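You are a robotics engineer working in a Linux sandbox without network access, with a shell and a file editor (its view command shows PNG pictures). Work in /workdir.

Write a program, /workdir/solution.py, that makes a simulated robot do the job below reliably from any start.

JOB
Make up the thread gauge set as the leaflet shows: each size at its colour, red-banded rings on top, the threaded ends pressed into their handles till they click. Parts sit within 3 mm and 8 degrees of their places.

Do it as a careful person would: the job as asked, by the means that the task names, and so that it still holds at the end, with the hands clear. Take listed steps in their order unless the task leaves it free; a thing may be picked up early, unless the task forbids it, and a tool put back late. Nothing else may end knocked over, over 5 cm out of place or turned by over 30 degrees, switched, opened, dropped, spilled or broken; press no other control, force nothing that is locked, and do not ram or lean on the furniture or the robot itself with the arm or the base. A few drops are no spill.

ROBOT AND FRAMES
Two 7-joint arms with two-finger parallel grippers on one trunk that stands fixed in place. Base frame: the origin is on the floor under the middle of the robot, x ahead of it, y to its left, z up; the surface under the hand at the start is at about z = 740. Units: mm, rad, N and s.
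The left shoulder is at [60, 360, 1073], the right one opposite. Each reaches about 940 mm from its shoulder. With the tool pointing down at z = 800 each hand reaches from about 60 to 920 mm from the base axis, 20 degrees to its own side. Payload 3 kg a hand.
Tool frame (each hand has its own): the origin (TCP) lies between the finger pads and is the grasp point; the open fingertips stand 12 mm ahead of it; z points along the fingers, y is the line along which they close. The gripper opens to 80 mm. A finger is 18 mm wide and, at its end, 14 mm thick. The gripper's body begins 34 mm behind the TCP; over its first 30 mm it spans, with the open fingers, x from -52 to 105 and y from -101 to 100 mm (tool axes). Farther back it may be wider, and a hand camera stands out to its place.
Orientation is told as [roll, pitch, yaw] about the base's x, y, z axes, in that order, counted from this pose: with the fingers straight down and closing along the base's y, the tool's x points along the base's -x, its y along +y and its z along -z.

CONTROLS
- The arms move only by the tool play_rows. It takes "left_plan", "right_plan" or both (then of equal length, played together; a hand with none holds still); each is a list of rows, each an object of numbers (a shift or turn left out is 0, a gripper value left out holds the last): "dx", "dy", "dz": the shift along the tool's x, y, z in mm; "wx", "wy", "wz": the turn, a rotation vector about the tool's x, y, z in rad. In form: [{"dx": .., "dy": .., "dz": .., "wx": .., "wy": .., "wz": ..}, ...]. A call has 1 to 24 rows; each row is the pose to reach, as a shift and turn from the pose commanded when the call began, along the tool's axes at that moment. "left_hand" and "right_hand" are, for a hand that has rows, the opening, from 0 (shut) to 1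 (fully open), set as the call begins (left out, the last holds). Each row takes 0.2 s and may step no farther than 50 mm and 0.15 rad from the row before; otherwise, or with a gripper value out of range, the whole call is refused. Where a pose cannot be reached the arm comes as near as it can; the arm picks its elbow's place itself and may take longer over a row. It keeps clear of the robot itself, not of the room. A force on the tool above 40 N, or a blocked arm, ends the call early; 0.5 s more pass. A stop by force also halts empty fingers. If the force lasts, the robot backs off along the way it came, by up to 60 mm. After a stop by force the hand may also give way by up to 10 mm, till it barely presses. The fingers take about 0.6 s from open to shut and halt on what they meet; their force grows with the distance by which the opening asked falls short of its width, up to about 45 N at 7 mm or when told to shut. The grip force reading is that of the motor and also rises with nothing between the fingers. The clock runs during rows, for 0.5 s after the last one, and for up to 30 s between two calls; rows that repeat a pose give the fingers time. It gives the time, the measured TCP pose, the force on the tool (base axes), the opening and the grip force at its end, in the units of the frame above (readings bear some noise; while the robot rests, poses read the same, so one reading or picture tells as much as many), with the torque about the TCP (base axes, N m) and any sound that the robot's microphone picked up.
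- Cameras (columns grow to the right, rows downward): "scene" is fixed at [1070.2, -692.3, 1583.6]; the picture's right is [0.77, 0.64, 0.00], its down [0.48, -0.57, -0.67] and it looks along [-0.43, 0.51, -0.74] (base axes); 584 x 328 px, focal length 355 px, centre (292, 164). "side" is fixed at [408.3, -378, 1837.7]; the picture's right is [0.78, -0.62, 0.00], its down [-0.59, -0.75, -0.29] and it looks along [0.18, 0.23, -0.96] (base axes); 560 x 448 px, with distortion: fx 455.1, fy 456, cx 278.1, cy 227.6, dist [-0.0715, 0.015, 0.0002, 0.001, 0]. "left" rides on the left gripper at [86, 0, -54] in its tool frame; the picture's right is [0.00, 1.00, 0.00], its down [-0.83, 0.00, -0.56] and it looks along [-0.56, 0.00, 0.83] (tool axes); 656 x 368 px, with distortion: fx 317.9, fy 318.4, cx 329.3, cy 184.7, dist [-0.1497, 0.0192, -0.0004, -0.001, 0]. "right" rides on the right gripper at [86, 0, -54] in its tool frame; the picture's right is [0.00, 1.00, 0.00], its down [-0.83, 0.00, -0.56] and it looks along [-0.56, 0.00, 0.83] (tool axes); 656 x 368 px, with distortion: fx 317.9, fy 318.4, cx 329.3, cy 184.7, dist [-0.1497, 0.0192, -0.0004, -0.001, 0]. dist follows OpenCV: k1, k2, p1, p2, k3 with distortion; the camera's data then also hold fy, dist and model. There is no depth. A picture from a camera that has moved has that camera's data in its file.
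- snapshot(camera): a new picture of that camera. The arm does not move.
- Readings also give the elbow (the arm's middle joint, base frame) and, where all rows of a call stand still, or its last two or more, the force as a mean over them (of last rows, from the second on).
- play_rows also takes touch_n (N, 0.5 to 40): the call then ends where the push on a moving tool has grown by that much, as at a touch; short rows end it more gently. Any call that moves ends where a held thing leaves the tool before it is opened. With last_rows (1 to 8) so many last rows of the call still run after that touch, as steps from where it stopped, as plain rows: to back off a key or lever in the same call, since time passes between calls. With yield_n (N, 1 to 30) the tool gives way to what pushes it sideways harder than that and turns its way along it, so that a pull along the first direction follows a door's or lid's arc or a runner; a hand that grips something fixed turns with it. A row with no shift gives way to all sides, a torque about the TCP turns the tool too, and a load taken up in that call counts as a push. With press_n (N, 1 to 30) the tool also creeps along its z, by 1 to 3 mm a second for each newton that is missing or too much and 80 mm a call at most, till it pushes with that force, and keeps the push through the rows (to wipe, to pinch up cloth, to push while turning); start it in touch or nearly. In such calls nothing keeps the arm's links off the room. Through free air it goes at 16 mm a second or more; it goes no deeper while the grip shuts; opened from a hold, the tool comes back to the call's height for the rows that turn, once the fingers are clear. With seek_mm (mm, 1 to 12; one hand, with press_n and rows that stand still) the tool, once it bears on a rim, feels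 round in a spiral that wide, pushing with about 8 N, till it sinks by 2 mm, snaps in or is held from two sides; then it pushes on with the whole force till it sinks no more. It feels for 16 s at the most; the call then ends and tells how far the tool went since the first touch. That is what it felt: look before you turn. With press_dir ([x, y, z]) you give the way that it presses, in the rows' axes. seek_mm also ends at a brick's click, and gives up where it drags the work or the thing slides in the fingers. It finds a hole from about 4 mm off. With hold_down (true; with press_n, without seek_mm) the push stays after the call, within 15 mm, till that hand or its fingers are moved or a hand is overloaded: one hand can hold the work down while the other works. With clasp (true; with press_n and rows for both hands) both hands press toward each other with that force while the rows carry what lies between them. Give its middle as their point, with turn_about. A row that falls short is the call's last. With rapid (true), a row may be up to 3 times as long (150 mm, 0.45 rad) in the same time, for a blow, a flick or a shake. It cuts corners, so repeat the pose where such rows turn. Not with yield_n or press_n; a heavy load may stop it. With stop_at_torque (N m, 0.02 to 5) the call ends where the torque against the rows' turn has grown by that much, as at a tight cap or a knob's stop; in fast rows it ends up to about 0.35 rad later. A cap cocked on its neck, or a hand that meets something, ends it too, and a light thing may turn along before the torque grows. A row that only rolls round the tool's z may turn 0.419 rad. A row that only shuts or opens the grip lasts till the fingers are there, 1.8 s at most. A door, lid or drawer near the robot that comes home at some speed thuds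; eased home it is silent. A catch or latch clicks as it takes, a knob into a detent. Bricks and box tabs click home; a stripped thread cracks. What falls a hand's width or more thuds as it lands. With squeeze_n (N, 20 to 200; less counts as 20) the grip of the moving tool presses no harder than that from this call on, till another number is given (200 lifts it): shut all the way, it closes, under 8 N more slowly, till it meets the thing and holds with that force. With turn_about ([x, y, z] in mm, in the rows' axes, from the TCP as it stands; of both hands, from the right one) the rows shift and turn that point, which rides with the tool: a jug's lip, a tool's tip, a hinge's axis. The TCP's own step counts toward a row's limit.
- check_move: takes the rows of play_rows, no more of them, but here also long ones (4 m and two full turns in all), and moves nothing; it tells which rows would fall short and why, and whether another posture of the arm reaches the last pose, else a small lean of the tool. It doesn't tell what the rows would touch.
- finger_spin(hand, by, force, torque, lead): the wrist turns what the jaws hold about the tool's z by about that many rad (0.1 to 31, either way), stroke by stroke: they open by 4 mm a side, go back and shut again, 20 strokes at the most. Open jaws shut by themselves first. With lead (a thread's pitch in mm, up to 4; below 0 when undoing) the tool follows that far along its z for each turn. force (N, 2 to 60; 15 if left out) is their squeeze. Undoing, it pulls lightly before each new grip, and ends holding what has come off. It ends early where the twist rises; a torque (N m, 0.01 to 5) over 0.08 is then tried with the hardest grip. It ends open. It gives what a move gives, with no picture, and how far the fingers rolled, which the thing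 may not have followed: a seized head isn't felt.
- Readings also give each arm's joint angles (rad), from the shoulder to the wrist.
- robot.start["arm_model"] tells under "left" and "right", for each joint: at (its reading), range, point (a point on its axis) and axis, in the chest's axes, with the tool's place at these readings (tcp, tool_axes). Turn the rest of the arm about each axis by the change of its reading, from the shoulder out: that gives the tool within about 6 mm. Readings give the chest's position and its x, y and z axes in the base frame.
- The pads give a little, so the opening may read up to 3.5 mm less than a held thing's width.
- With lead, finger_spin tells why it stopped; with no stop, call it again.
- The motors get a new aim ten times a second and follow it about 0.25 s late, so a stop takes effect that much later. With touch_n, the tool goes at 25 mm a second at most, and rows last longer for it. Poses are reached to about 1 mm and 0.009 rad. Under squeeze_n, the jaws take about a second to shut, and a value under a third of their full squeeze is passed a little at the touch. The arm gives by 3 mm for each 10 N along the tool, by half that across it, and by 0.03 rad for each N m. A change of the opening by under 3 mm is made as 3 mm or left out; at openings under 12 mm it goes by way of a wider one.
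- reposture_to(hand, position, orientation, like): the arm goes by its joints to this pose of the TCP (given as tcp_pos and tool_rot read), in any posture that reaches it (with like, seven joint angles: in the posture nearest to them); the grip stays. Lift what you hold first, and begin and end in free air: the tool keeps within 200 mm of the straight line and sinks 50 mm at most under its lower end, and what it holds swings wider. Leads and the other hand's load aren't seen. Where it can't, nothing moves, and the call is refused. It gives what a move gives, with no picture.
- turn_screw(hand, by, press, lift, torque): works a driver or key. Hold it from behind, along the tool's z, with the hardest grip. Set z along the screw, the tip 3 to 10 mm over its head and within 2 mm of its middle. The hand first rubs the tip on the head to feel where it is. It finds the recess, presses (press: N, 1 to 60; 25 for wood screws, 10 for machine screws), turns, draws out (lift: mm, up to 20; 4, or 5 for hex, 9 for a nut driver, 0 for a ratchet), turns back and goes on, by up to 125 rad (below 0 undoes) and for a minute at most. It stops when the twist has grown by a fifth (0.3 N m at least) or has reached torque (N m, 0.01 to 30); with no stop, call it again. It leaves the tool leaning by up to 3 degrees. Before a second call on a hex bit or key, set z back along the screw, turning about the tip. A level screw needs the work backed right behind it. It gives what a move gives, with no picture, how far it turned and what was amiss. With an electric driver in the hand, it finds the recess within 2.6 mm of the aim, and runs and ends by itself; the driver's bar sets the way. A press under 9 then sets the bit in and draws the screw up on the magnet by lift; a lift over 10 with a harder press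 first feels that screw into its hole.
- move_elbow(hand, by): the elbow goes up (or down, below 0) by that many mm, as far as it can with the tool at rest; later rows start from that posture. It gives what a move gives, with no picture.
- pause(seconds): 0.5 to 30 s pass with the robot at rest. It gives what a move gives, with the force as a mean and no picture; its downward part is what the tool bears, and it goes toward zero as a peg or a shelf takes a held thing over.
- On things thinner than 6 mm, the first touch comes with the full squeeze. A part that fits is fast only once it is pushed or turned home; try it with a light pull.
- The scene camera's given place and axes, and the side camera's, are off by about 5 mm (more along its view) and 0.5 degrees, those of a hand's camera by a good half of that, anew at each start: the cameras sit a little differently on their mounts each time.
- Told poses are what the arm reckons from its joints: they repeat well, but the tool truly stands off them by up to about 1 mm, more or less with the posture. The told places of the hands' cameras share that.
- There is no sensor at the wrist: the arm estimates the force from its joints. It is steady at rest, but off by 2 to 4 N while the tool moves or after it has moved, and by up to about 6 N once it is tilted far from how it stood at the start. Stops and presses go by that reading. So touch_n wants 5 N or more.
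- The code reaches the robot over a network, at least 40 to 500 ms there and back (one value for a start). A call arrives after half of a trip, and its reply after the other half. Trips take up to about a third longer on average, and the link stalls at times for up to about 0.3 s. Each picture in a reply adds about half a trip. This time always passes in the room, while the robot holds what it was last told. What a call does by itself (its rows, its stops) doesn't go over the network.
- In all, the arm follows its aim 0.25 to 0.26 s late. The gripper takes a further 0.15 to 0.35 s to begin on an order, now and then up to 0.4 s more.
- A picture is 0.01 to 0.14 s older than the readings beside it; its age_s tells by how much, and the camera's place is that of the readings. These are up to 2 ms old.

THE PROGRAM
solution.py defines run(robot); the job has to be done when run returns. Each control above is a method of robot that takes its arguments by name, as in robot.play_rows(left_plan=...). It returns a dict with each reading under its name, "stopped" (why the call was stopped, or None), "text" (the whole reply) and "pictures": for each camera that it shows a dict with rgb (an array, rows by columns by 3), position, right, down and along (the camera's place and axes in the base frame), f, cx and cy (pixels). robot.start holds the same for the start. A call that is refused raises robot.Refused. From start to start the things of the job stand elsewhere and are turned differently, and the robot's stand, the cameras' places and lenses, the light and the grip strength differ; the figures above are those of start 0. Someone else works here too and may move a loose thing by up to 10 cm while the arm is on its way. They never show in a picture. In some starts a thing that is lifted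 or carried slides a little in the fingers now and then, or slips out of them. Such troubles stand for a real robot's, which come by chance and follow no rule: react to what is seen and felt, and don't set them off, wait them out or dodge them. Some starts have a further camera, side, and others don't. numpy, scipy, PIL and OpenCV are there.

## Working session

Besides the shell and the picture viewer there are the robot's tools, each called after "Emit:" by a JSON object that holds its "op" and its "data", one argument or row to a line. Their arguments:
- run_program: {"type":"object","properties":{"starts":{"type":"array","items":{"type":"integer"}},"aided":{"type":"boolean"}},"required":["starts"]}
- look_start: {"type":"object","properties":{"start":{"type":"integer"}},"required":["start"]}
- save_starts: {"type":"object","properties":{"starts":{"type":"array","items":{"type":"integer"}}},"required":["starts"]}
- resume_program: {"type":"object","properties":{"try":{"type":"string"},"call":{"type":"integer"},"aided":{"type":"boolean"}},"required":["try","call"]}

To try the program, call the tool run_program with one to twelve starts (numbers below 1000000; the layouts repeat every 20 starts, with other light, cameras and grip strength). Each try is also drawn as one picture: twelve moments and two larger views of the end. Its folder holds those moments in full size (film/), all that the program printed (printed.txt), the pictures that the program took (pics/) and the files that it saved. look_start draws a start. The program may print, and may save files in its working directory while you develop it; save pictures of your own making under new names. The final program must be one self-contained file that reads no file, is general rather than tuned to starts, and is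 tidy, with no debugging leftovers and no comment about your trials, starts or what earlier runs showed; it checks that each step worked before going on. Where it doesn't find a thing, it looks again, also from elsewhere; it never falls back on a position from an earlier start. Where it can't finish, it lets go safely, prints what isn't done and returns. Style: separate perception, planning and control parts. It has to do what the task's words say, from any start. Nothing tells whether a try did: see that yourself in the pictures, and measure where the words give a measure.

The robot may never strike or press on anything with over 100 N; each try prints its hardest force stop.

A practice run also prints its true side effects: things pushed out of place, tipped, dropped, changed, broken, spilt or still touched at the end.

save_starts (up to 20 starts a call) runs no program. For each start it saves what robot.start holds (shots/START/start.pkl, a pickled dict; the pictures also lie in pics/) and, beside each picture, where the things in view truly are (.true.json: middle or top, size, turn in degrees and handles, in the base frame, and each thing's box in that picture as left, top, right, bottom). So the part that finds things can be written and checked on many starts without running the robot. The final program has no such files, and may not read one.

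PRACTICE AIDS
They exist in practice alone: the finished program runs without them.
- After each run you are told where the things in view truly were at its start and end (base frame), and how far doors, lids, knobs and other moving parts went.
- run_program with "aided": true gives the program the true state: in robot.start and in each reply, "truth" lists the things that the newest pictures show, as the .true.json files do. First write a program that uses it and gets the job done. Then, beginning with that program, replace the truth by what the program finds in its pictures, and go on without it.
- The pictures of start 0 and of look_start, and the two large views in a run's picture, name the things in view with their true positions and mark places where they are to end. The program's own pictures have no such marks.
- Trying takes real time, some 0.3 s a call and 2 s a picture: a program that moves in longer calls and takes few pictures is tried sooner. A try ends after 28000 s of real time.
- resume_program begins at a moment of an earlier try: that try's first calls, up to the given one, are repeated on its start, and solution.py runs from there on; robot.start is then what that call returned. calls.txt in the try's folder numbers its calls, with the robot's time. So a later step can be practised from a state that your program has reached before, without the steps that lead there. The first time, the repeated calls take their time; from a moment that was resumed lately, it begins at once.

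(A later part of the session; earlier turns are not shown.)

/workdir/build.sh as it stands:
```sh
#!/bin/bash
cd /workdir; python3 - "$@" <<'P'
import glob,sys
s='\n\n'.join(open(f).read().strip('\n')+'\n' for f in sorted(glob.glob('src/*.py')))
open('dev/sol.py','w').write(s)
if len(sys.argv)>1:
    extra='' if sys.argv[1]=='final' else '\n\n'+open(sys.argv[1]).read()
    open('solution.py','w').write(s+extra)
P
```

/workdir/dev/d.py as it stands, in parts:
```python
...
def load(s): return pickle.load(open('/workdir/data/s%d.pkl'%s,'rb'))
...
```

```bash
cd /workdir && cat src/44_grasps.py src/46_planner.py src/60_arm.py
```

```text
# ======================================================================================
# Planning: grasps
# ======================================================================================

@dataclass
class Grasps:
    """Tool poses in a part's frame, the part's width between the pads, and how poor each grip is."""

    tools: Pose
    widths: np.ndarray
    costs: np.ndarray

    def __getitem__(self, index):
        return Grasps(self.tools[index], self.widths[index], self.costs[index])

    def __add__(self, other):
        tools = Pose(np.r_[self.tools.pos, other.tools.pos], np.r_[self.tools.rot, other.tools.rot])
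        return Grasps(tools, np.r_[self.widths, other.widths], np.r_[self.costs, other.costs])


def across_axis(spins, pitches):
    """Tool orientations that close across a part's axis; at no pitch the tool comes from its top."""
    return turn_z(spins) @ turn(pitches[:, None] * [0, 1, 0]) @ TOOL_DOWN


def width_across(part, rots):
    if part.kind != "handle":
        return np.full(len(rots), part.width)
    return np.round(2 * (part.pieces[2].corners @ rots[:, :2, 1].T).max(0), 1)


def upright_grasps(part):
    top = part.length / 2
    if part.is_ring:
        spins, pitches, lifts = combinations(np.radians(np.arange(0, 360, 15)), np.radians([0, -12, 12, -24, 24]), [1.5, 3.5])
        heights = fingertip_drop(pitches) + lifts - top
        costs = 2 * np.abs(pitches) + (lifts - 1.5) * 6 / part.length
    else:
        step = 30 if part.kind == "handle" else 15
        spins, pitches, depths = combinations(np.radians(np.arange(0, 360, step)), np.radians([0, -15, 15, -30, 30, -45, 45]), [9, 3])
        heights, costs = top - depths, 1.5 * np.abs(pitches) + 0.1 * (9 - depths)
    rots = across_axis(spins, pitches)
    widths = width_across(part, rots)
    return Grasps(Pose(heights[:, None] * UP, rots), widths, costs + 3 * (widths > part.width + 1))


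def seated_low(part, up, rots, spots, lifts, widths):
    """Grasps of a lying part at these spots on its axis, with the fingertips lifted this far off its floor."""
    tilts = np.arccos(np.clip(-rots[:, :, 2] @ up, -1, 1))
    rises = np.maximum(fingertip_drop(tilts) + lifts - part.width / 2, 0)
    bites = 9.4 * np.cos(tilts) + 9 * np.sin(tilts) - rises
    contacts = np.minimum(18, np.maximum(bites, 0.1) * 2 / np.sin(2 * np.clip(tilts, 0.05, 1.5)))
    costs = 10 / contacts + 1.5 / np.maximum(bites - 1, 0.1) + 0.25 * (lifts < 1)
    grasps = Grasps(Pose(spots[:, None] * UP + rises[:, None] * up, rots), widths, costs)
    return grasps[(bites > 1.5) & ((rises > 0) | (lifts == lifts.max()))]


def lying_grasps(part, pose):
    """Grasps across the thick part of a lying part, at all slants."""
    up = pose.rot[2]
    best, others = (9, (4, 14, -1, 19)) if part.kind == "end" else (20, (28, 10, 0, -9))
    flips, pitches, spots, lifts = combinations([0, 1], np.radians([38, 45, 52, 60, 68, 75, 82, 90, 105, 120, 135]),
                                                (best, *others), [0.4, 1.5, 4.0])
    rots = across_axis(np.arctan2(up[1], up[0]) + np.pi * flips, pitches * (1 - 2 * flips))
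    grasps = seated_low(part, up, rots, spots, lifts, width_across(part, rots))
    grasps.costs += 0.004 * (grasps.tools.pos[:, 2] - best) ** 2 * (2 if part.kind == "end" else 0.5)
    return grasps


def stem_grasps(part, pose):
    """Grasps of a lying part by its narrow end, which only do to shift it."""
    up = pose.rot[2]
    flips, pitches, spots, lifts = combinations([0, 1], np.radians([60, 75, 90, 105, 120]), np.array([3, -1]) - part.length / 2, [0.4, 1.5, 4])
    rots = across_axis(np.arctan2(up[1], up[0]) + np.pi * flips, pitches * (1 - 2 * flips))
    grasps = seated_low(part, up, rots, spots, lifts, np.full(len(rots), part.stem))
    grasps.costs += 1.5 + 0.2 * (3 - part.length / 2 - grasps.tools.pos[:, 2])
    return grasps


def lengthwise_grasps(part, pose):
    """Grasps of a lying part from tip to tip, which only do to shift it."""
    up = unit(pose.rot[2] * [1, 1, 0])
    side = np.cross(UP, up)
    flips, tilts, skews, offsets, lifts = combinations([-1, 1], np.radians([0, -20, 20]), np.radians([0, -9, 9]),
                                                       [0, -3.5, 3.5, -6.5, 6.5], [0.4, 1.5, 5, 12.6])
    rots = turn(skews[:, None] * up) @ turn(tilts[:, None] * UP) @ frame(-up, flips[:, None] * side)
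    rises = fingertip_drop(tilts) + lifts - part.width / 2
    widths = np.round(part.length * np.cos(skews) + (part.stem + part.width) / 2 * np.abs(np.sin(skews)), 1)
    tools = Pose(rises[:, None] * up + offsets[:, None] * side, rots)
    stem_on_pad = ((-part.length / 2 * UP - tools.pos)[:, None] @ rots)[:, 0]
    overlaps = part.stem / 2 - np.maximum(np.abs(stem_on_pad[:, 0]) - 9, stem_on_pad[:, 2] - 9.4)
    costs = 2.5 + 4 / np.clip(overlaps, 0.1, 8) + np.abs(tilts) + 4 * np.abs(skews) + 0.02 * offsets ** 2
    return Grasps(tools, widths, costs)[overlaps > 2.5]


def grasps_of(part, pose):
    if is_upright(pose):
        return upright_grasps(part)
    return lying_grasps(part, pose) + stem_grasps(part, pose) + lengthwise_grasps(part, pose)
# ======================================================================================
# Planning: moving a part, looking, and getting there
# ======================================================================================

@dataclass
class Transfer:
    """One pick and put: the tool's pose in the part's frame, and where the part goes."""

    arm: object
    grasp: Pose
    width: float
    opening: float
    upright: bool
    target: Pose
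    to_seat: bool
    cost: float

    def resembles(self, other):
        turns = (self.grasp.rot @ other.grasp.rot.T, self.target.rot @ other.target.rot.T)
        return self.arm is other.arm and all(np.linalg.norm(rotvec_of(rot)) < 0.3 for rot in turns)


RELEASE_PLAY = 3.5


def reach_cost(arm, terrain, tools):
    """The strain and the palm's want of room at each tool pose; inf where the arm doesn't get there."""
    costs = terrain.palm_cost(tools)
    free = np.flatnonzero(np.isfinite(costs))
    if len(free):
        joints, strain = arm.chain.solve(tools.pos[free], tools.rot[free])
        forearm = arm.chain.forearm(joints)
        clear = (forearm[..., 2] - 90 > terrain.maps[-1].ravel()[terrain.cells(forearm)]).all(1)
        clear &= np.linalg.norm((forearm - arm.chain.shoulder * [1, -1, 1])[..., :2], axis=2).min(1) > 280
        costs[free] += np.where(clear, strain, np.inf) + 0.5 * tilt_of(Pose(0, -tools.rot[free])) ** 2
    return costs


def put_costs(arm, grasps, targets, terrain):
    """For each grasp and each target, the cost of putting the part there."""
    which, where = combinations(np.arange(len(grasps.costs)), np.arange(len(targets.pos)))
    tools = targets[where] * grasps.tools[which]
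    costs = terrain.finger_cost(tools, grasps.widths[which] + 2 * RELEASE_PLAY)
    free = np.isfinite(costs)
    costs[free] += reach_cost(arm, terrain, tools[free])
    return costs.reshape(len(grasps.costs), len(targets.pos))


class Mover:
    """Plans how one part is taken from where it is, to its seat or else to where it can be taken better."""

    GOOD_ENOUGH, DETOUR = 5.0, 3.0

    def __init__(self, scene, part):
        self.scene, self.part = scene, part
        self.seat = scene.seat_of(part)
        self.others, self.now = Terrain(scene, part), Terrain(scene)
        self.done = Terrain(scene, part, [part.body(self.seat)])
        self.grasps = grasps_of(part, part.pose)
        self.grasps, self.openings = self.with_finger_room(self.grasps)

    def with_finger_room(self, grasps):
        """The grasps for which the fingers fit in, and how wide they open for each."""
        tools = self.part.pose * grasps.tools
        openings = np.minimum(grasps.widths + 2 * np.array([[8.5], [5.5], [3.5], [2.4]]), 80)
        costs = np.array([self.now.finger_cost(tools, gaps) for gaps in openings])
        closing = self.others.finger_cost(tools, grasps.widths)
        grasps = Grasps(grasps.tools, grasps.widths, grasps.costs + np.maximum(costs.min(0), closing) + self.part.distrust(grasps.tools))
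        fits = np.isfinite(grasps.costs)
        return grasps[fits], openings[costs.argmin(0), np.arange(len(fits))][fits]

    def seatings(self, arm, grasps):
        """The part's poses at its seat, and for each grasp the cost of each."""
        spins = np.radians(np.arange(0, 360, 60 if self.part.kind == "handle" else 15))
        targets = self.seat * Pose(np.zeros((len(spins), 3)), turn_z(spins))
        return targets, put_costs(arm, grasps, targets, self.done)

    def can_seat(self, grasps):
        """Which grasps hold the part squarely and from above its middle."""
        return (np.abs(grasps.tools.rot[:, 2, 1]) < 0.1) & (grasps.tools.rot[:, 2, 2] < -0.1) & (grasps.widths > 0.9 * self.part.width)

    def picks(self, arm, among, count):
        costs = self.grasps.costs[among] + reach_cost(arm, self.now, self.part.pose * self.grasps.tools[among])
        costs += 0.8 * (arm.chain.sign * self.scene.stand.local(self.part.pose.pos)[1] < 0)
        order = np.argsort(costs)[:count]
        order = order[np.isfinite(costs[order])]
        return among[order], costs[order]

    def transfers(self, arm, chosen, targets, costs, to_seat):
        """The cheapest few of a table of costs, by grasp and target."""
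        turns = np.linalg.norm(rotvec_of(targets.rot @ self.part.pose.rot.T), axis=1)
        costs = costs + 0.05 * turns
        cells = zip(*np.unravel_index(np.argsort(costs, axis=None)[:120], costs.shape))
        return [Transfer(arm, self.grasps.tools[chosen[i]], self.grasps.widths[chosen[i]], self.openings[chosen[i]],
                         is_upright(self.part.pose), targets[j], to_seat, costs[i, j]) for i, j in cells if np.isfinite(costs[i, j])]

    def direct(self, arm):
        chosen, costs = self.picks(arm, np.flatnonzero(self.can_seat(self.grasps)), 30 if is_upright(self.part.pose) else 80)
        targets, puts = self.seatings(arm, self.grasps[chosen])
        return self.transfers(arm, chosen, targets, costs[:, None] + puts, True)

    def onward_costs(self, arm, rests):
        """For each resting pose, the cost of taking the part on from there to its seat."""
        grasps = grasps_of(self.part, rests[0])
        grasps = grasps[self.can_seat(grasps)]
        grasps = grasps[np.argsort(grasps.costs)[:90]]
        costs = grasps.costs + self.seatings(arm, grasps)[1].min(1)
        best = np.argsort(costs)[:24]
        return (costs[best, None] + put_costs(arm, grasps[best], rests, self.others)).min(0)

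    def aside(self, arm, rests, onward):
        chosen, costs = self.picks(arm, np.arange(len(self.openings)), 20)
        puts = put_costs(arm, self.grasps[chosen], rests, self.others)
        away = np.linalg.norm(rests.pos - self.part.pose.pos, axis=1) / 500
        return self.transfers(arm, chosen, rests, 0.5 * (costs[:, None] + puts) + onward + away + self.DETOUR, False)

    def plans(self, arms, to_seat=True):
        """Ways to move the part, best first; to its seat only if that is asked for."""
        side = self.scene.stand.local(self.part.pose.pos)[1]
        arms, found = sorted(arms, key=lambda arm: -arm.chain.sign * side), []
        for arm in arms if to_seat else ():
            found += self.direct(arm)
            if any(plan.cost < self.GOOD_ENOUGH for plan in found):
                return sorted(found, key=lambda plan: plan.cost)
        rests = resting_places(self.part, is_upright(self.part.pose), self.others, self.scene.stand)
        onward = np.min([self.onward_costs(arm, rests) for arm in arms], 0) if to_seat else 0.0
        found += [plan for arm in arms for plan in self.aside(arm, rests, onward)]
        return sorted(found, key=lambda plan: plan.cost)


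def open_spots(terrain, stand):
    """On either side of the stand, the point of the mat and the point of the table that are farthest from all else."""
    heights, spots = terrain.maps[0][::4, ::4], []
    cells = np.dstack([*(4 * np.indices(heights.shape) + terrain.corner[:, None, None]), heights])
    x, y, _ = np.moveaxis(stand.local(cells), -1, 0)
    for side in (-1, 1):
        usable = (x > -205) & (x < 130) & (side * y > 0) & (side * y < 540)
        rooms = [4 * ndimage.distance_transform_edt(usable & (np.abs(heights - floor) < 0.1)) for floor in (MAT_Z, TABLE_Z)]
        room = rooms[0] if rooms[0].max() > 50 else np.maximum(*rooms)
        spots.append(cells.reshape(-1, 3)[room.argmax()])
    return spots


def resting_places(part, upright, terrain, stand):
    """Poses in which a part may be set down, on the most open spots."""
    azimuths = np.radians(np.arange(0, 360, 30))
    rots = turn_z(azimuths) if upright else lying_rot(azimuths)
    height = (part.length if upright else part.width) / 2
    return stacked([Pose(spot + height * UP, rot) for spot in open_spots(terrain, stand) for rot in rots])


def places_to_lay(scene, part, plan):
    """Poses, best first, in which a held part can be set down on a free spot, lying if it was taken so."""
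    terrain = Terrain(scene, part)
    rests = resting_places(part, plan.upright, terrain, scene.stand)
    grasps = Grasps(stacked([plan.grasp]), np.array([plan.width]), np.zeros(1))
    away = np.linalg.norm(rests.pos - plan.arm.pose.pos, axis=1) / 200
    return [rests[i] for i in np.argsort(np.minimum(put_costs(plan.arm, grasps, rests, terrain)[0], 99) + away)]


def pressing_pose(arm, terrain, point):
    """A pose in which the shut fingers stand on a point, or None."""
    rots = oriented(np.zeros((12, 3)), np.radians(np.arange(0, 360, 30)))
    tools = Pose(np.tile(point + fingertip_drop(0.0) * UP, (12, 1)), rots)
    costs = reach_cost(arm, terrain, tools) + terrain.finger_cost(tools, 0.0) + 0.2 * np.linalg.norm(rotvec_of(rots @ TOOL_DOWN), axis=1)
    return tools[costs.argmin()] if np.isfinite(costs.min()) else None


def viewpoints(arm, terrain, point, distance, pitch=0.3, yaw=0.0):
    """Tool poses, best first, from which the hand's camera is aimed at a point."""
    pitches, yaws, farther = combinations(pitch + np.array([0, -0.15, 0.15, -0.3, -0.5]), yaw + np.array([0, -0.6, 0.6, -1.2, 1.2]), [0, 40, 100])
    rots = turn_z(yaws) @ oriented(pitches[:, None] * [0, 1, 0], np.zeros(len(yaws)))
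    tools = Pose(point - apply(rots, CAMERA.pos + (distance + farther[:, None]) * CAMERA.rot[:, 2]), rots)
    costs = reach_cost(arm, terrain, tools) + 2.5 * np.abs(pitches - pitch) + 0.8 * np.abs(yaws - yaw) + farther / 50
    costs[~terrain.is_open(tools, 80)] = np.inf
    return [tools[i] for i in np.argsort(costs) if np.isfinite(costs[i])]


def hover_over(terrain, tool, gap, least, load=NO_LOAD):
    """The lowest pose, at least this far straight above a tool pose, at which the hand is well clear."""
    lifts = least + np.arange(0, 200, 5.0)
    tools = Pose(tool.pos + lifts[:, None] * UP, np.broadcast_to(tool.rot, (len(lifts), 3, 3)))
    return tools[np.argmax(terrain.is_open(tools, gap, load) | (lifts == lifts[-1]))]


def flight(arm, terrain, goal, gap, load=NO_LOAD):
    """Waypoints to a goal: straight up, across at the least height that is clear, and straight down."""
    start, end = (hover_over(terrain, pose, gap, 0, load) for pose in (arm.pose, goal))
    ups, downs = combinations(*[np.array([0, 25, 55, 90, 130, 180, 240])] * 2)
    for i in np.argsort(ups + downs):
        first, last = start.shifted(ups[i] * UP), end.shifted(downs[i] * UP)
        crossing = arm.route([first, last], 14)[len(arm.route([first], 14)):]
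        if terrain.is_open(stacked(crossing), gap, load).all():
            break
    return [first, last, goal]
# ======================================================================================
# Control: the arms
# ======================================================================================

class Arm:
    """One arm's readings, and what is known of its camera."""

    def __init__(self, start, side):
        self.side = side
        self.chain = Chain(start, side)
        self.read(start)
        self.mount, self.balance = None, None

    def read(self, reply):
        rot = Rotation.from_euler("xyz", reply[self.side + "_tool_rot"]).as_matrix() @ TOOL_DOWN
        self.pose = Pose(np.array(reply[self.side + "_tcp_pos"], float), rot)
        self.joints = np.array(reply[self.side + "_joint angles"], float)
        self.force = np.array(reply[self.side + "_force"], float)
        self.gap = reply[self.side + "_finger_gap"]

    def is_at(self, goal, distance=4.0, angle=0.04):
        off = offset(self.pose, goal)
        return np.linalg.norm(off[:3]) < distance and np.linalg.norm(off[3:]) < angle

    def route(self, goals, step=45.0, rest=0):
        """Poses, one to a row, through the goals; the wrist turns the way its last joint allows."""
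        poses, last = [], self.pose
        lean, yaw = lean_and_yaw(last.rot)
        now = self.chain.bearing(last.pos) + self.chain.sign * self.joints[6]
        yaw = now + wrap(yaw - now)
        for goal in goals:
            to_lean, to_yaw = lean_and_yaw(goal.rot)
            near = yaw + wrap(to_yaw - yaw)
            to_yaw = near if abs(near - yaw) < 0.25 else self.chain.unwound(goal.pos, to_yaw)
            angle = np.linalg.norm(to_lean - lean + (to_yaw - yaw) * UP) + 0.3 * min(np.linalg.norm(to_lean - lean), abs(to_yaw - yaw))
            count = int(max(np.ceil(np.linalg.norm(goal.pos - last.pos) / step), np.ceil(angle / 0.135), 1))
            if np.linalg.norm(goal.pos - last.pos) > 1:
                poses += poses[-1:] * rest
            for t in np.arange(1, count + 1) / count:
                poses.append(Pose(last.pos + t * (goal.pos - last.pos),
                                  oriented(lean + t * (to_lean - lean), yaw + t * (to_yaw - yaw))))
            last, lean, yaw = goal, to_lean, to_yaw
        return poses

    def rows(self, poses):
        back = self.pose.inverse()
        steps = [np.r_[step.pos, rotvec_of(step.rot)] for step in (back * pose for pose in poses)]
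        return [dict(zip(("dx", "dy", "dz", "wx", "wy", "wz"), map(float, step))) for step in steps]


class Rig:
    """Plays routes on the robot and takes its pictures."""

    ROWS_PER_CALL = 22

    def __init__(self, robot):
        self.robot = robot
        self.arms = [Arm(robot.start, side) for side in ("left", "right")]
        self.stopped, self.clicked, self.slipped = None, False, False

    def other(self, arm):
        return self.arms[arm.side == "left"]

    def command(self, control, **arguments):
        """Calls one of the robot's controls and notes the readings, and whether it heard a click or lost its load."""
        try:
            reply = control(**arguments)
        except self.robot.Refused:
            self.stopped = "refused"
            return
        for arm in self.arms:
            arm.read(reply)
        self.stopped = reply["stopped"]
        self.clicked |= any(sound in str(reply.get("heard")) for sound in ("snap", "click"))
        self.slipped |= "left the tool" in str(self.stopped)

    def play(self, routes, gap=None, **options):
        """Plays one route for each arm in routes. True if they all arrived, with no stop."""
        count = max(map(len, routes.values()))
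        routes = {arm: poses + poses[-1:] * (count - len(poses)) for arm, poses in routes.items()}
        if gap is not None:
            options.update({arm.side + "_hand": float(np.clip(gap / 80, 0, 1)) for arm in routes})
        for first in range(0, count, self.ROWS_PER_CALL):
            pieces = {arm: poses[first:first + self.ROWS_PER_CALL] for arm, poses in routes.items()}
            self.command(self.robot.play_rows, **{arm.side + "_plan": arm.rows(poses) for arm, poses in pieces.items()}, **options)
            if self.stopped or not all(arm.is_at(poses[-1], 2.5, 0.014) for arm, poses in pieces.items()):
                return not self.stopped and first + self.ROWS_PER_CALL >= count and all(arm.is_at(poses[-1]) for arm, poses in routes.items())
        return True

    def move(self, arm, *goals, gap=None, step=45.0, **options):
        return self.play({arm: arm.route(goals, step, rest=2)}, gap, **options)

    def grip(self, arm, gap):
        self.play({arm: [arm.pose] * 3}, gap)

    def press(self, arm, force, rows=5, **options):
        """Pushes straight down."""
        self.play({arm: [arm.pose] * rows}, press_n=force, press_dir=[float(x) for x in -arm.pose.rot[2]], **options)

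    def reaches(self, arm, goals):
        """Whether the robot itself expects to get through these goals."""
        poses = arm.route(goals, step=150)
        picks = np.unique(np.linspace(0, len(poses) - 1, 24).round().astype(int))
        try:
            reply = self.robot.check_move(**{arm.side + "_plan": arm.rows([poses[i] for i in picks])})
        except self.robot.Refused:
            return True
        return "fall short" not in reply["text"]

    def raise_elbow(self, arm):
        """Brings an elbow that has swung aside back over the hand."""
        if abs(arm.joints[2]) > 0.8:
            self.command(self.robot.move_elbow, hand=arm.side, by=200)

    def look(self, arm):
        picture = self.robot.snapshot(camera=arm.side)["pictures"][arm.side]
        arm.mount = arm.mount or arm.pose.inverse() * told_camera(picture)
        view = View(picture, arm)
        if arm.balance is None:
            grey = view.finger_colour()
            arm.balance = (grey[1] / grey).astype(np.float32)
        return view
```

```bash
cd /workdir && cat src/40_chain.py src/42_terrain.py; cat dev/t_log.py; cat dev/r.py; cat dev/ctx.sh
```

```text
# ======================================================================================
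# Planning: reach
# ======================================================================================

class Chain:
    """One arm's kinematics, for judging many tool poses at once."""

    REST = np.array([0.0, 0.1, 0.0, 2.1, 0.0, 0.95, 0.0])
    MARGIN = np.array([0.15, 0.15, 0.15, 0.1, 0.2, 0.15, 0.15])
    LEAST_BEND = 0.62

    def __init__(self, start, side):
        model = start["arm_model"][side]
        chest = Pose(np.array(start["chest position"]), np.array(start["chest axes"]).T)
        self.sign = 1.0 if side == "left" else -1.0
        self.at = np.array(model["at"])
        self.points = chest.world(model["point"])
        self.axes = unit(np.array(model["axis"]) @ chest.rot.T)
        self.tcp = chest.world(model["tcp"])
        self.tool = chest.rot @ np.array(model["tool_axes"]).T
        self.shoulder = self.points[0]
        limits = np.array(model["range"])
        self.low, self.high = limits[:, 0] + self.MARGIN, limits[:, 1] - self.MARGIN
        self.low[3] = self.LEAST_BEND

    def forward(self, joints):
        """Tool positions and orientations, and each joint's point and axis."""
        rot = np.broadcast_to(np.eye(3), (len(joints), 3, 3))
        shift = np.zeros((len(joints), 3))
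        points, axes = [], []
        for j, (point, axis) in enumerate(zip(self.points, self.axes)):
            points.append(rot @ point + shift)
            axes.append(rot @ axis)
            rot = rot @ turn((joints[:, j] - self.at[j])[:, None] * axis)
            shift = points[-1] - rot @ point
        return rot @ self.tcp + shift, rot @ self.tool, np.stack(points, 1), np.stack(axes, 1)

    def forearm(self, joints):
        """Points from the wrist to the elbow."""
        points = self.forward(joints)[2]
        return np.linspace(points[:, 5], points[:, 3], 6, axis=1)

    def bearing(self, pos):
        away = pos - self.shoulder
        return np.arctan2(away[..., 1], away[..., 0])

    def unwound(self, pos, yaw):
        """The yaw, plus or minus whole turns, that lies within the last joint's range."""
        middle = self.bearing(pos) + self.sign * (self.low[6] + self.high[6]) / 2
        return middle + wrap(yaw - middle)

    def solve(self, pos, rot):
        """Elbow-up postures for tool poses, and the strain of each (inf if out of reach)."""
        lean, yaw = lean_and_yaw(rot)
        yaw = self.unwound(pos, yaw)
        joints = np.tile(self.REST, (len(pos), 1))
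        joints[:, 0] = -self.sign * self.bearing(pos)
        joints[:, 6] = self.sign * (yaw - self.bearing(pos))
        for share in np.minimum(np.arange(1, 19) / 7, 1):
            here, there, points, axes = self.forward(joints)
            miss = np.c_[(pos - here) / 300, rotvec_of(oriented(lean * share, yaw) @ there.transpose(0, 2, 1))]
            jacobian = np.concatenate([np.cross(axes, here[:, None] - points) / 300, axes], 2)
            inverse = jacobian @ np.linalg.inv(jacobian.transpose(0, 2, 1) @ jacobian + 5e-4 * np.eye(6))
            comfort = np.clip(joints, self.low + 0.2, self.high - 0.2) - joints
            comfort[:, 2] -= 0.1 * joints[:, 2]
            step = comfort + apply(inverse, miss - np.einsum("nj,nji->ni", comfort, jacobian))
            step /= np.maximum(np.abs(step).max(1, keepdims=True) / 0.4, 1)
            joints = np.clip(joints + step, self.low, self.high)
        reached = np.linalg.norm(miss, axis=1) < 0.004
        room = np.minimum(joints - self.low, self.high - joints)
        strain = 4 * (np.maximum(0.35 - room, 0) ** 2).sum(1) + 0.3 * joints[:, 2] ** 2 + 0.08 * joints[:, 4] ** 2
        return joints, np.where(reached, strain, np.inf)
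# ======================================================================================
# Planning: clearance
# ======================================================================================

def outer_points(pieces, spacings):
    points = np.concatenate([piece.skin(spacing) for piece, spacing in zip(pieces, spacings)])
    return points[Body(pieces, ORIGIN).clearance(points) > -0.1]


ORIGIN = Pose(np.zeros(3), np.eye(3))
NO_LOAD = np.zeros((0, 3))
FINGER_POINTS = outer_points(FINGER, (3.5, 7))
PALM_POINTS = outer_points(PALM, (9, 16, 9, 9, 14, 30, 24, 40))
PALM_POINTS = PALM_POINTS[np.argsort(-PALM_POINTS[:, 2])]


def finger_points(gap):
    return np.concatenate([pose.world(FINGER_POINTS) for pose in finger_frames(ORIGIN, gap).values()])


class Terrain:
    """The height of the topmost thing over each mm of the table, widened by various margins."""

    HALF = np.array([480, 760])
    MARGINS = np.array([0, 1, 2, 3, 5, 8, 12])
    FINGER_COSTS = np.array([np.inf, 14, 5, 1.8, 0.7, 0.2, 0, 0])
    PALM_COSTS = np.array([np.inf, np.inf, np.inf, np.inf, 3, 1.2, 0.4, 0])

    def __init__(self, scene, without=None, extra=()):
        self.corner = scene.stand.pos[:2].round() - self.HALF
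        heights = np.full(2 * self.HALF, TABLE_Z, np.float32)
        for body in [scene.fixture(), *scene.bodies(without), *extra]:
            for piece in body.pieces:
                if piece.high - piece.low > 1:
                    self.raise_over(heights, piece, body.pose)
        self.maps = [heights]
        for margin in self.MARGINS[1:]:
            disc = np.hypot(*np.mgrid[-margin:margin + 1, -margin:margin + 1]) <= margin + 0.3
            self.maps.append(cv2.dilate(heights, disc.astype(np.uint8)))

    def raise_over(self, heights, piece, pose):
        corners = pose.world(piece.vertices())[:, :2] - self.corner
        (x0, y0), (x1, y1) = np.clip([corners.min(0), corners.max(0) + 2], 0, heights.shape).astype(int)
        is_floor = np.ptp(piece.corners, axis=0).min() > 100 and piece.high in (MAT_Z, STAND_Z)
        eyes = np.c_[np.transpose(combinations(np.arange(x0, x1), np.arange(y0, y1))) + self.corner, np.full((x1 - x0) * (y1 - y0), 2e3)]
        tops = 2e3 - piece.depth(pose.local(eyes), -UP[None] @ pose.rot) + (-pose.pos[2] if is_floor else 1.5)
        heights[x0:x1, y0:y1] = np.maximum(heights[x0:x1, y0:y1], tops.reshape(x1 - x0, y1 - y0))

    def cells(self, points):
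        x, y = np.moveaxis(np.clip(points[..., :2] - self.corner + 0.5, 0, 2 * self.HALF - 1).astype(np.int32), -1, 0)
        return x * 2 * self.HALF[1] + y

    def room(self, tools, points, headroom=0.0):
        """For each tool pose, at how many of the margins all these points of the tool are clear."""
        counts = np.zeros(len(tools.pos), int)
        for first in range(0, len(counts), 200):
            batch = tools[first:first + 200]
            places = (points @ batch.rot.transpose(0, 2, 1) + batch.pos[:, None]).astype(np.float32)
            cells, heights = self.cells(places), places[..., 2] - headroom
            for heightmap in self.maps:
                counts[first:first + 200] += (heights > heightmap.ravel()[cells]).all(1)
        return counts

    def finger_cost(self, tools, gaps):
        costs = np.zeros(len(tools.pos))
        for gap in np.unique(gaps):
            chosen = np.broadcast_to(gaps == gap, costs.shape)
            costs[chosen] = self.FINGER_COSTS[self.room(tools[chosen], finger_points(gap))]
        return costs

    def palm_cost(self, tools):
        return self.PALM_COSTS[self.room(tools, PALM_POINTS, 4)]

    def is_open(self, tools, gap, load=NO_LOAD):
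        """Whether the hand, with these points of a load, is well clear at each tool pose."""
        return self.room(tools, np.r_[PALM_POINTS, finger_points(gap), load], 12) == len(self.MARGINS)
# ---- development logging (not part of the final program)
import pickle,time,traceback,os,io
cv2.setNumThreads(1)
np.set_printoptions(precision=1,suppress=True,linewidth=200)
_NUM={'twelve':12,'sixteen':16,'twenty':20,'twenty-four':24,'yellow':12,'green':16,'blue':20,'purple':24}
def _name(n):
    if n.split()[0] not in _NUM: return n
    return 'M%d '%_NUM[n.split()[0]]+('handle' if 'handle' in n else 'end' if n.endswith('end') else 'no-go ring' if 'no-go' in n else 'go ring')
class _Spy:
    def __init__(s,robot):
        s.r=robot; s.start=robot.start; s.Refused=robot.Refused; s.T={}; s.n=0; s.t0=time.time(); s.f=open('log.txt','w',buffering=1); s.pic=0; s.clock=0; s.see(robot.start)
    def see(s,o):
        for t in o.get('truth') or []: s.T[_name(t['name'])]=t
        s.clock=o.get('clock',s.clock)
    def __getattr__(s,k):
        def call(**kw):
            o=getattr(s.r,k)(**kw); s.see(o); s.n+=1; s.last=o
            if k=='check_move' and 'fall short' in o['text']: s.log('   check:',o['text'][:260].replace('\n',' '))
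            if k not in('snapshot','check_move'):
                side='left' if 'left_plan' in kw or kw.get('hand')=='left' else 'right'
                opts={a:b for a,b in kw.items() if a in('touch_n','press_n','seek_mm','by')}
                if opts or o['stopped'] or o.get('heard') or 'short' in o['text']:
                    extra=[l for l in o['text'].split('\n') if 'short' in l or 'seek' in l or 'since' in l]
                    s.log('   ',k[:4],side[0],opts,np.array(o[side+'_tcp_pos']),'F',np.array(o[side+'_force']),'g',o[side+'_finger_gap'],(o['stopped'] or '')[:110],o.get('heard') or '',' '.join(extra)[:200])
            return o
        return call
    def log(s,*a): print('%d %.0f'%(s.n,time.time()-s.t0),*a,file=s.f)
    def err(s,part,pose):
        t=s.T.get(part.name)
        if pose is None: return 'None'
        if t is None: return '%s t%.0f'%(pose.pos,np.degrees(tilt_of(pose)))
        return 'err %s t%.0f/%d'%(pose.pos-t['centre'],np.degrees(tilt_of(pose)),t['tilt'])
def _wrap(cls,name,after=None,before=None):
    f=getattr(cls,name) if cls else globals()[name]
    def g(*a,**k):
        if before: before(*a,**k)
        r=f(*a,**k)
        if after: after(r,*a,**k)
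        return r
    if cls: setattr(cls,name,g)
    else: globals()[name]=g
def run(robot):
    S=_Spy(robot); J=Job(S); os.makedirs('v',exist_ok=True); sc=J.scene
    def dump(view,rig,arm):
        p=dict(S.last['pictures'][arm.side]); p['rgb']=cv2.imencode('.png',p['rgb'])[1]; view.n=S.n
        pickle.dump(dict(pic=p,side=arm.side,pose=arm.pose.__dict__,gap=arm.gap,mount=arm.mount.__dict__,balance=arm.balance,truth=dict(S.T),joints=arm.joints,
            stand=sc.stand and sc.stand.__dict__,parts={q.name:(q.pose and q.pose.__dict__,q.placed) for q in sc.parts}),open('v/%04d.pkl'%S.n,'wb'))
    _wrap(Rig,'look',dump)
    _wrap(Scene,'survey',lambda r,*a:S.log('SURVEY',sc.stand.pos,[(p.name,round(p.score,2),S.err(p,p.pose)) for p in sc.loose_parts() if p.pose is None or p.score<LEAST_SCORE[p.kind]+.08 or p.name in S.T and np.linalg.norm(p.pose.pos-S.T[p.name]['centre'])>3]))
    _wrap(Job,'put_in_place',before=lambda j,p:S.log('==',p.name,'clock',S.clock))
    _wrap(Scene,'review',lambda r,s,p,v:S.log('  review',r,'%.2f'%p.score,S.err(p,p.pose)))
    def plan(r,j,p,*a):
        if r: t=r.target*r.grasp; S.log('  plan',r.arm.side,'seat' if r.to_seat else 'ASIDE','c%.1f b%.0f o%.1f w%.1f h%.0f az%.0f'%(r.cost,np.degrees(np.arctan2(r.grasp.rot[2,0],-r.grasp.rot[2,2])),(r.opening-r.width)/2,r.width,r.grasp.pos[2],np.degrees(np.arctan2(t.rot[1,0],t.rot[0,0]))))
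    _wrap(Job,'choose',plan)
    _wrap(Hands,'approach',lambda r,h,p,*a:S.log('  approach',r,'%.2f'%p.score,S.err(p,p.pose)))
    _wrap(Hands,'pick',lambda r,h,p,pl:S.log('  picked gap',pl.arm.gap,'q',pl.arm.joints))
    def sighted(r,h,p,pl,g):
        a=pl.arm; d=r[0].inverse().pos-g.inverse().pos
        S.log('  sight_in shift',d,'rot',np.degrees(rotvec_of(r[0].rot.T@g.rot)),S.err(p,a.pose*r[0].inverse()),'goal',(r[1]*r[0]).pos,'stand',sc.stand.pos,'q',a.joints)
        pickle.dump(dict(part=p.name,grasp=g.__dict__,new=r[0].__dict__,target=r[1].__dict__),open('v/%04d.in'%S.n,'wb'))
    _wrap(Hands,'sight_in',sighted)
    _wrap(Scene,'refit_seated',lambda r,s,p,*a:S.log('  seated',p.name,r,'%.2f'%p.score,p.pose.pos-sc.stand.world(p.seat()),S.err(p,p.pose),'yaw',S.T.get(p.name,{}).get('yaw')))
    _wrap(Hands,'press_home',lambda r,h,a,p:S.log('  pressed',r,repr(J.rig.heard)))
    init=Setback.__init__
    def said(e,m): init(e,m); S.log('  SETBACK',m)
    Setback.__init__=said
    try: J.run()
    except Exception: S.log(traceback.format_exc()); print('CRASH')
    S.log('END',S.clock)
# offline helpers for logged runs
import sys,pickle,glob,os; sys.path.insert(0,'/workdir/dev')
from d import *
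def rec(run,n): return pickle.load(open('/workdir/runs/%s/v/%04d.pkl'%(run,n),'rb'))
def numbers(run): return sorted(int(os.path.basename(f)[:4]) for f in glob.glob('/workdir/runs/%s/v/*.pkl'%run))
def view(run,n):
    R=rec(run,n); p=dict(R['pic']); p['rgb']=cv2.imdecode(p['rgb'],1)
    a=types.SimpleNamespace(side=R['side'],pose=Pose(**R['pose']),gap=R['gap'],mount=Pose(**R['mount']),balance=R['balance'])
    v=View(p,a); v.R=R; v.n=n; v.run=run; return v
def scene_of(v):
    sc=Scene(); sc.stand=Pose(**v.R['stand'])
    for p in sc.parts:
        po,pl=v.R['parts'][p.name]; p.pose=po and Pose(**po); p.placed=pl
    return sc
def named(sc,name): return next(p for p in sc.parts if p.name==name)
def crop(v,pt,h=50,zoom=3,bodies=()):
    im=draw(v,bodies,around(v,np.array(pt,float),h),zoom)
    cv2.putText(im,'%s/%d'%(v.run[-7:].replace('start',''),v.n),(3,14),0,.45,(0,255,255),1); return im
def sheet(ims,cols,fn):
    h=max(i.shape[0] for i in ims); w=max(i.shape[1] for i in ims)
    out=np.zeros((h*((len(ims)+cols-1)//cols),w*cols,3),np.uint8)
    for k,i in enumerate(ims): out[k//cols*h:k//cols*h+i.shape[0],k%cols*w:k%cols*w+i.shape[1]]=i
    cv2.imwrite('/workdir/v/'+fn,out)
RUNS=sorted(os.path.basename(d) for d in glob.glob('/workdir/runs/0*') if int(os.path.basename(d)[:3])>=14 and os.path.exists(d+'/v'))
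def true_stand(R0,run):
    import re
    m=re.search(r'SURVEY \[ *([-\d.]+) +([-\d.]+)',open('/workdir/runs/%s/log.txt'%run).read())
    return np.array([round((float(m[1])-10)/50)*50+10,round((float(m[2])-15)/50)*50+15,0.])
try: MOUNTS=pickle.load(open('/workdir/v/mounts2.pkl','rb'))
except Exception: MOUNTS={}
_view=view
def view(run,n):
    v=_view(run,n)
    if run in MOUNTS:
        m=MOUNTS[run][v.R['side']]; v.arm.mount=Pose(m[0],m[1]); v.arm.balance=m[2]; v.place(v.arm.mount)
    return v
#!/bin/bash
# usage: ctx.sh run pattern before after [max]
grep -v "check:" /workdir/runs/$1/log.txt | sed 's/stopped in row \([0-9]*\) ([a-z]* hand): the force on the tool changed.*/TOUCH/; s/; the commanded.*//' | grep -m${5:-1} -B${3:-6} -A${4:-0} -E "$2" | sed "s,\(.\) q \[.*,\1,; s, stand \[.*,,; s,play ,,; s,stopped in row . (.* hand): ,," | cut -c1-150
```

```bash
cd /workdir && cat dev/e31.py; echo ------; cat dev/e32.py; echo -----; cat dev/e19.py; echo ----; cat dev/both.sh; ls runs
```

```text
# close-view checks on logged runs
from r import *
import re,time
cv2.setNumThreads(1)
def events(run):
    for l in open('/workdir/runs/%s/log.txt'%run):
        m=re.search(r'== (M\d+ [-a-z ]+) clock',l)
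        if m: name=m[1]
        m=re.match(r'(\d+) \d+ +(approach|sight_in|seated) ?(M\d+ (?:go ring|no-go ring|handle|end))?',l)
        if m and (not m[3] or m[3]==name): yield int(m[1]),m[2],name
def spin(p,t): return np.degrees(wrap(np.arctan2(p.rot[1,0],p.rot[0,0])-np.radians(t['yaw']),np.pi/3))
if __name__=='__main__':
  out=[]
  for run in sys.argv[1:]:
    if run.isdigit(): continue
    N=numbers(run); SV=[view(run,n) for n in N[:14]]
    for n,what,name in events(run):
        if n not in N: continue
        v=view(run,n); sc=scene_of(v); p=named(sc,name); t=v.R['truth'].get(name)
        if t is None: continue
        c=np.array(t['centre']); d=dict(run=run,n=n,what=what,name=name,kind=p.kind,tilt=t['tilt'])
        if what=='approach':
            if p.pose is None or np.linalg.norm(p.pose.pos-c)>5: continue
            t0=SV[-1].R['truth'].get(name); start=p.pose
            p.views=best_views(SV,c) if t0 and np.linalg.norm(t0['centre']-c)<1.5 else []
            a=sc.review(p,view(run,N[N.index(n)-1])); e0=p.pose.pos-c; s0=spin(p.pose,t)
            d['alone']=sc.best_sighting(p,[p.pose],[v]).merit
            b=sc.review(p,v); d.update(a=a,b=b,e0=e0,e=p.pose.pos-c,s0=s0,s=spin(p.pose,t),nv=len(p.views),dt=np.degrees(tilt_of(p.pose))-t['tilt'])
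        if what=='sight_in':
            I=pickle.load(open('/workdir/runs/%s/v/%04d.in'%(run,n),'rb')); g=Pose(**I['grasp']); new=held_as(p,g,v)
            d.update(e0=(v.tool*g.inverse()).pos-c,e=(v.tool*new.inverse()).pos-c,dt=np.degrees(tilt_of(v.tool*new.inverse()))-t['tilt'])
            g2=(v.tool*g.inverse()).shifted(7*UP).inverse()*v.tool; d['e7']=(v.tool*held_as(p,g2,v).inverse()).pos-c
            carried=p.body(v.tool*new.inverse()); scr=[carried,*(q.body() for q in sc.parts if q.pose)]
            d['stand']=sc.refit_stand([v],[carried]); d['ag']=agreement(sc.fixture(),[v],scr)
            f=sc.best_sighting(p,[sc.seat_of(p)],[view(run,n)],[carried]); p.pose=f.pose; d['empty']=f.merit if sc.is_seated(p) else -1
        if what=='seated':
            if np.linalg.norm(sc.stand.local(c)-p.seat())>5: continue
            d['stand']=sc.refit_stand([v]); f=sc.best_sighting(p,[sc.seat_of(p)],[v]); p.pose=f.pose; p.squared=True
            d.update(merit=f.merit,ok=sc.is_seated(p),off=sc.stand.local(f.pose.pos)-p.seat(),s=spin(f.pose,t),dt=np.degrees(tilt_of(f.pose)))
            d['next']={}
            for q in sc.loose_parts():
                below={'no-go ring':'go ring','end':'handle'}.get(q.kind)
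                if q is not p and q.index==p.index:
                    f=sc.best_sighting(q,[sc.seat_of(q)],[v]); k=q.pose; q.pose=f.pose; q.squared=True; d['next'][q.kind]=f.merit if sc.is_seated(q,4.5*(q.kind=='end')) else -1; q.pose=k
        out.append(d)
  pickle.dump(out,open('/workdir/v/close_%s.pkl'%sys.argv[1],'wb'))
------
import pickle,glob,numpy as np
np.set_printoptions(precision=2,suppress=True,linewidth=200)
D=[d for f in glob.glob('/workdir/v/close_*.pkl') for d in pickle.load(open(f,'rb'))]
pc=lambda x,q=(50,90,100):np.percentile(x,q)
nm=lambda G,k:pc([np.linalg.norm(d[k]) for d in G])
for kind in ("go ring","no-go ring","handle","end"):
    print('==',kind)
    G=[d for d in D if d['kind']==kind and d['what']=='approach']
    print(' approach',len(G),'miss',[(d['run'][9:],d['n'],d['a'],d['b']) for d in G if not(d['a'] and d['b'])],'alone',pc([d['alone'] for d in G],(0,5,50)),'e0',nm(G,'e0'),'e',nm(G,'e'),'dt',nm(G,'dt'),'views',pc([d['nv'] for d in G],(0,25,50)))
    if kind=='handle': G=[d for d in G if d['tilt']<20]; print('   spin',nm(G,'s0'),nm(G,'s'),[(d['run'][9:],d['n'],d['name'][:3],round(d['s'])) for d in G if abs(d['s'])>6])
    G=[d for d in D if d['kind']==kind and d['what']=='sight_in']
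    print(' in hand',len(G),'e0',nm(G,'e0'),'e',nm(G,'e'),'e7',nm(G,'e7'),'dt',nm(G,'dt'),'stand',pc([d['ag'] for d in G],(0,5,50)),'empty',pc([d['empty'] for d in G],(90,100)))
    print('   worse',[(d['run'][9:],d['n'],d['e0'].round(1),d['e'].round(1)) for d in G if np.linalg.norm(d['e'])>np.linalg.norm(d['e0'])+1.5][:5])
    G=[d for d in D if d['kind']==kind and d['what']=='seated']
    print(' seated',len(G),'merit',pc([d['merit'] for d in G],(0,5,50)),'notok',[(d['run'][9:],d['n'],d['off'].round(1),round(d['dt'])) for d in G if not d['ok'] or not d['stand']],'spin',nm(G,'s') if kind=='handle' else '','absent',pc([d['next'][kind] for d in D if kind in d.get('next',())] or [-1],(90,100)))
-----
import sys,time; sys.path.insert(0,'dev')
from d import *
cv2.setNumThreads(1)
def scene_of(s):
    Z=pickle.load(open('v/scene%d.pkl'%s,'rb')); S=Scene(); S.stand=Pose(**Z['stand']); S.leaflet=Body(leaflet_body(ORIGIN).pieces,Pose(**Z['leaflet']))
    S.cloths=[Body([Prism(q[0]*.94,*q[1:]) for q in p],Pose(**o)) for p,o in Z['cloths']]
    D=load(s)
    for p,z in zip(S.parts,Z['parts']): p.pose=z and Pose(**z)
    if s==7: S.part('handle',1).pose=Pose(np.array(D['truth']['green plug gauge handle']['centre']),np.eye(3))
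    if s==5:
        a,b=S.part('end',2),S.part('end',3); a.pose,b.pose=b.pose.shifted([0,0,-2]),a.pose.shifted([0,0,2])
    return S,[Arm(D['start'],x) for x in('left','right')]
def pitch(g): return np.degrees(np.arctan2(g.rot[2,0],-g.rot[2,2]))
if __name__=='__main__':
  for s in map(int,sys.argv[1:]):
    S,A=scene_of(s); out=[]; t=time.time()
    for kind in KINDS:
        for p in sorted([p for p in S.parts if p.kind==kind],key=lambda p:is_upright(p.pose)):
            for k in range(3):
                P=Mover(S,p).plans(A)
                if not P: out.append(p.name+' NONE'); p.pose=S.seat_of(p); break
                b=P[0]; tool=b.target*b.grasp
                if b.cost>4.5 or not b.to_seat or (b.cost>2.5 and is_upright(p.pose)): out.append('%s%d%s %s%.1f b%d o%.0f h%d'%(kind[0].upper(),p.size,'' if b.to_seat else '>',b.arm.side[0],b.cost,pitch(b.grasp),(b.opening-b.width)/2,b.grasp.pos[2])+(' a%d'%np.degrees(np.arctan2(tool.rot[1,2],tool.rot[0,2])) if b.to_seat else ' w%d'%b.width))
                p.pose=b.target
                if b.to_seat: break
            p.placed=True
    print(s,round(time.time()-t),' | '.join(out),flush=True)
----
#!/bin/bash
cd /workdir/dev; export OMP_NUM_THREADS=1 OPENBLAS_NUM_THREADS=1
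python3 $1 015_start0 015_start1 015_start2 015_start3 015_start4 015_start5 016_start6 14 15 16 > ../v/o0.txt 2>&1 &
python3 $1 016_start7 016_start8 016_start9 016_start10 014_start11 016_start12 016_start13 17 18 19 > ../v/o1.txt 2>&1; wait; cat ../v/o0.txt ../v/o1.txt
002_start1
003_start0
004_start0
005_start11
006_start11
007_start0
007_start16
008_start0
008_start1
008_start10
008_start11
008_start2
008_start3
008_start4
008_start5
008_start6
008_start7
008_start8
008_start9
009_start12
009_start13
009_start14
009_start15
009_start16
009_start17
009_start18
009_start19
010_start11
011_start11
012_start11
013_start11
013_start17
014_start11
015_start0
015_start1
015_start2
015_start3
015_start4
015_start5
016_start10
016_start12
016_start13
016_start6
016_start7
016_start8
016_start9
```

```bash
cd /workdir && sed -i "s/sc.is_seated(q,4.5\*(q.kind=='end'))/sc.is_seated(q)/" dev/e31.py && ./build.sh && rm -f v/close_*.pkl && time dev/both.sh e31.py && python3 dev/e32.py
```

```text
== go ring
 approach 60 miss [] alone [0.28 0.34 0.5 ] e0 [0.61 1.24 2.25] e [0.57 1.07 1.54] dt [0.47 1.07 1.43] views [2. 4. 4.]
 in hand 56 e0 [1.25 2.16 5.05] e [1.05 1.67 2.17] e7 [1.09 2.   3.31] dt [0.56 1.32 1.88] stand [0.65 0.8  0.92] empty [-0.62 -0.61]
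   worse []
 seated 56 merit [0.34 0.35 0.37] notok [] spin  absent [-0.62 -0.62]
== no-go ring
 approach 58 miss [] alone [0.37 0.42 0.56] e0 [0.97 1.6  1.87] e [0.75 1.37 1.94] dt [0.34 0.96 1.8 ] views [2. 4. 4.]
 in hand 55 e0 [ 0.98  2.12 10.39] e [0.83 1.29 2.31] e7 [0.9  1.63 2.35] dt [0.33 0.6  0.83] stand [0.3  0.76 0.93] empty [-0.58 -0.55]
   worse []
 seated 55 merit [0.35 0.36 0.37] notok [] spin  absent [-0.27  0.38]
== handle
 approach 75 miss [] alone [0.18 0.3  0.49] e0 [0.7  1.25 2.2 ] e [0.64 1.03 2.08] dt [0.41 0.98 1.26] views [2. 4. 4.]
   spin [ 1.3   7.03 19.03] [ 0.97  4.58 15.03] [('12', 265, 'M16', 8), ('13', 654, 'M16', 15), ('13', 691, 'M16', 7)]
 in hand 56 e0 [1.21 2.29 4.34] e [0.88 2.08 4.29] e7 [0.95 1.97 8.2 ] dt [0.68 1.6  3.21] stand [0.17 0.52 0.94] empty [0.02 0.08]
   worse [('3', 255, array([-0.6, -1.8, -0.1]), array([-0.6, -2.2, -3. ])), ('10', 203, array([ 0.4,  0.3, -0.4]), array([ 0.9,  0.2, -2.2])), ('13', 529, array([ 0.4, -0.5, -0.2]), array([ 3.1, -0.5,  3. ]))]
 seated 54 merit [0.11 0.12 0.31] notok [] spin [0.43 2.   9.42] absent [-0.15 -0.07]
== end
 approach 109 miss [] alone [0.03 0.2  0.36] e0 [0.71 1.46 2.77] e [0.69 1.46 3.2 ] dt [0.   0.   2.04] views [2. 2. 2.]
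 in hand 57 e0 [1.4  2.5  5.38] e [0.98 1.94 5.11] e7 [0.99 2.13 6.45] dt [  0.4    1.74 178.81] stand [0.   0.   0.83] empty [-0.02  0.32]
   worse [('4', 363, array([ 1.5,  0.6, -0.4]), array([ 1.5,  0.6, -3.8])), ('11', 291, array([-1.3, -1.6,  1.6]), array([-1.3, -1.6, -4.7]))]
 seated 51 merit [0.27 0.42 0.54] notok [] spin  absent [-0.41 -0.1 ]
real	3m11.946s
user	6m9.942s
sys	0m1.618s
```

```bash
cd /workdir && cat > /tmp/q.py <<'E'
import pickle,glob,numpy as np
np.set_printoptions(precision=2,suppress=True,linewidth=200)
D=[d for f in glob.glob('/workdir/v/close_*.pkl') for d in pickle.load(open(f,'rb'))]
for d in D:
    if d.get('next',{}).get('no-go ring',-1)>-0.1: print('nogo',d['run'],d['n'],d['name'],d['next'])
    if d['kind']=='end' and d['what']=='sight_in' and (d['empty']>-0.03 or abs(d['dt'])>10 or np.linalg.norm(d['e'])>3): print('end',d['run'],d['n'],d['name'],d['empty'],d['dt'],d['e0'],d['e'])
E
python3 /tmp/q.py
```

```text
end 015_start0 326 M16 end 0.10012386467755993 -0.834864097812433 [ 0.03 -0.15  2.17] [ 0.03 -0.16 -0.07]
end 015_start1 406 M16 end -0.5919799297983767 -178.80529957923355 [-0.67 -0.2  -1.82] [-0.67 -0.2  -1.82]
end 015_start1 414 M16 end -0.5637949586842775 -176.8776138171416 [-1.01 -0.51 -3.88] [-1.01 -0.51 -3.88]
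end 015_start2 390 M20 end -0.5277261924746574 0.418404526564381 [ 0.52 -0.48 -1.72] [ 0.52 -0.47 -3.08]
end 015_start3 397 M12 end -0.024579116712285548 0.12664642751632552 [-0.07 -0.2   2.88] [-0.07 -0.2   0.02]
end 015_start4 363 M16 end 0.028607516342470024 -1.7770610126723183 [ 1.54  0.63 -0.35] [ 1.54  0.63 -3.82]
end 015_start4 456 M20 end -0.016839854899457524 -0.7485648130441833 [-0.23  0.23  0.75] [-0.23  0.23  0.37]
end 015_start5 385 M16 end 0.11166194017169903 0.059316839371351654 [1.18 0.87 5.18] [1.18 0.87 0.59]
nogo 016_start8 665 M16 handle {'no-go ring': np.float64(0.3717218859380529), 'end': np.float64(-0.43497262826560634)}
nogo 016_start8 1189 M16 end {'no-go ring': np.float64(0.377070152442997)}
end 014_start11 291 M24 end 0.3224625188526453 -1.6492464538739289 [-1.28 -1.56  1.58] [-1.28 -1.56 -4.7 ]
end 016_start12 335 M16 end 0.05637453629967312 0.17794894111003667 [ 0.34 -0.23  0.59] [ 0.34 -0.23 -0.37]
```

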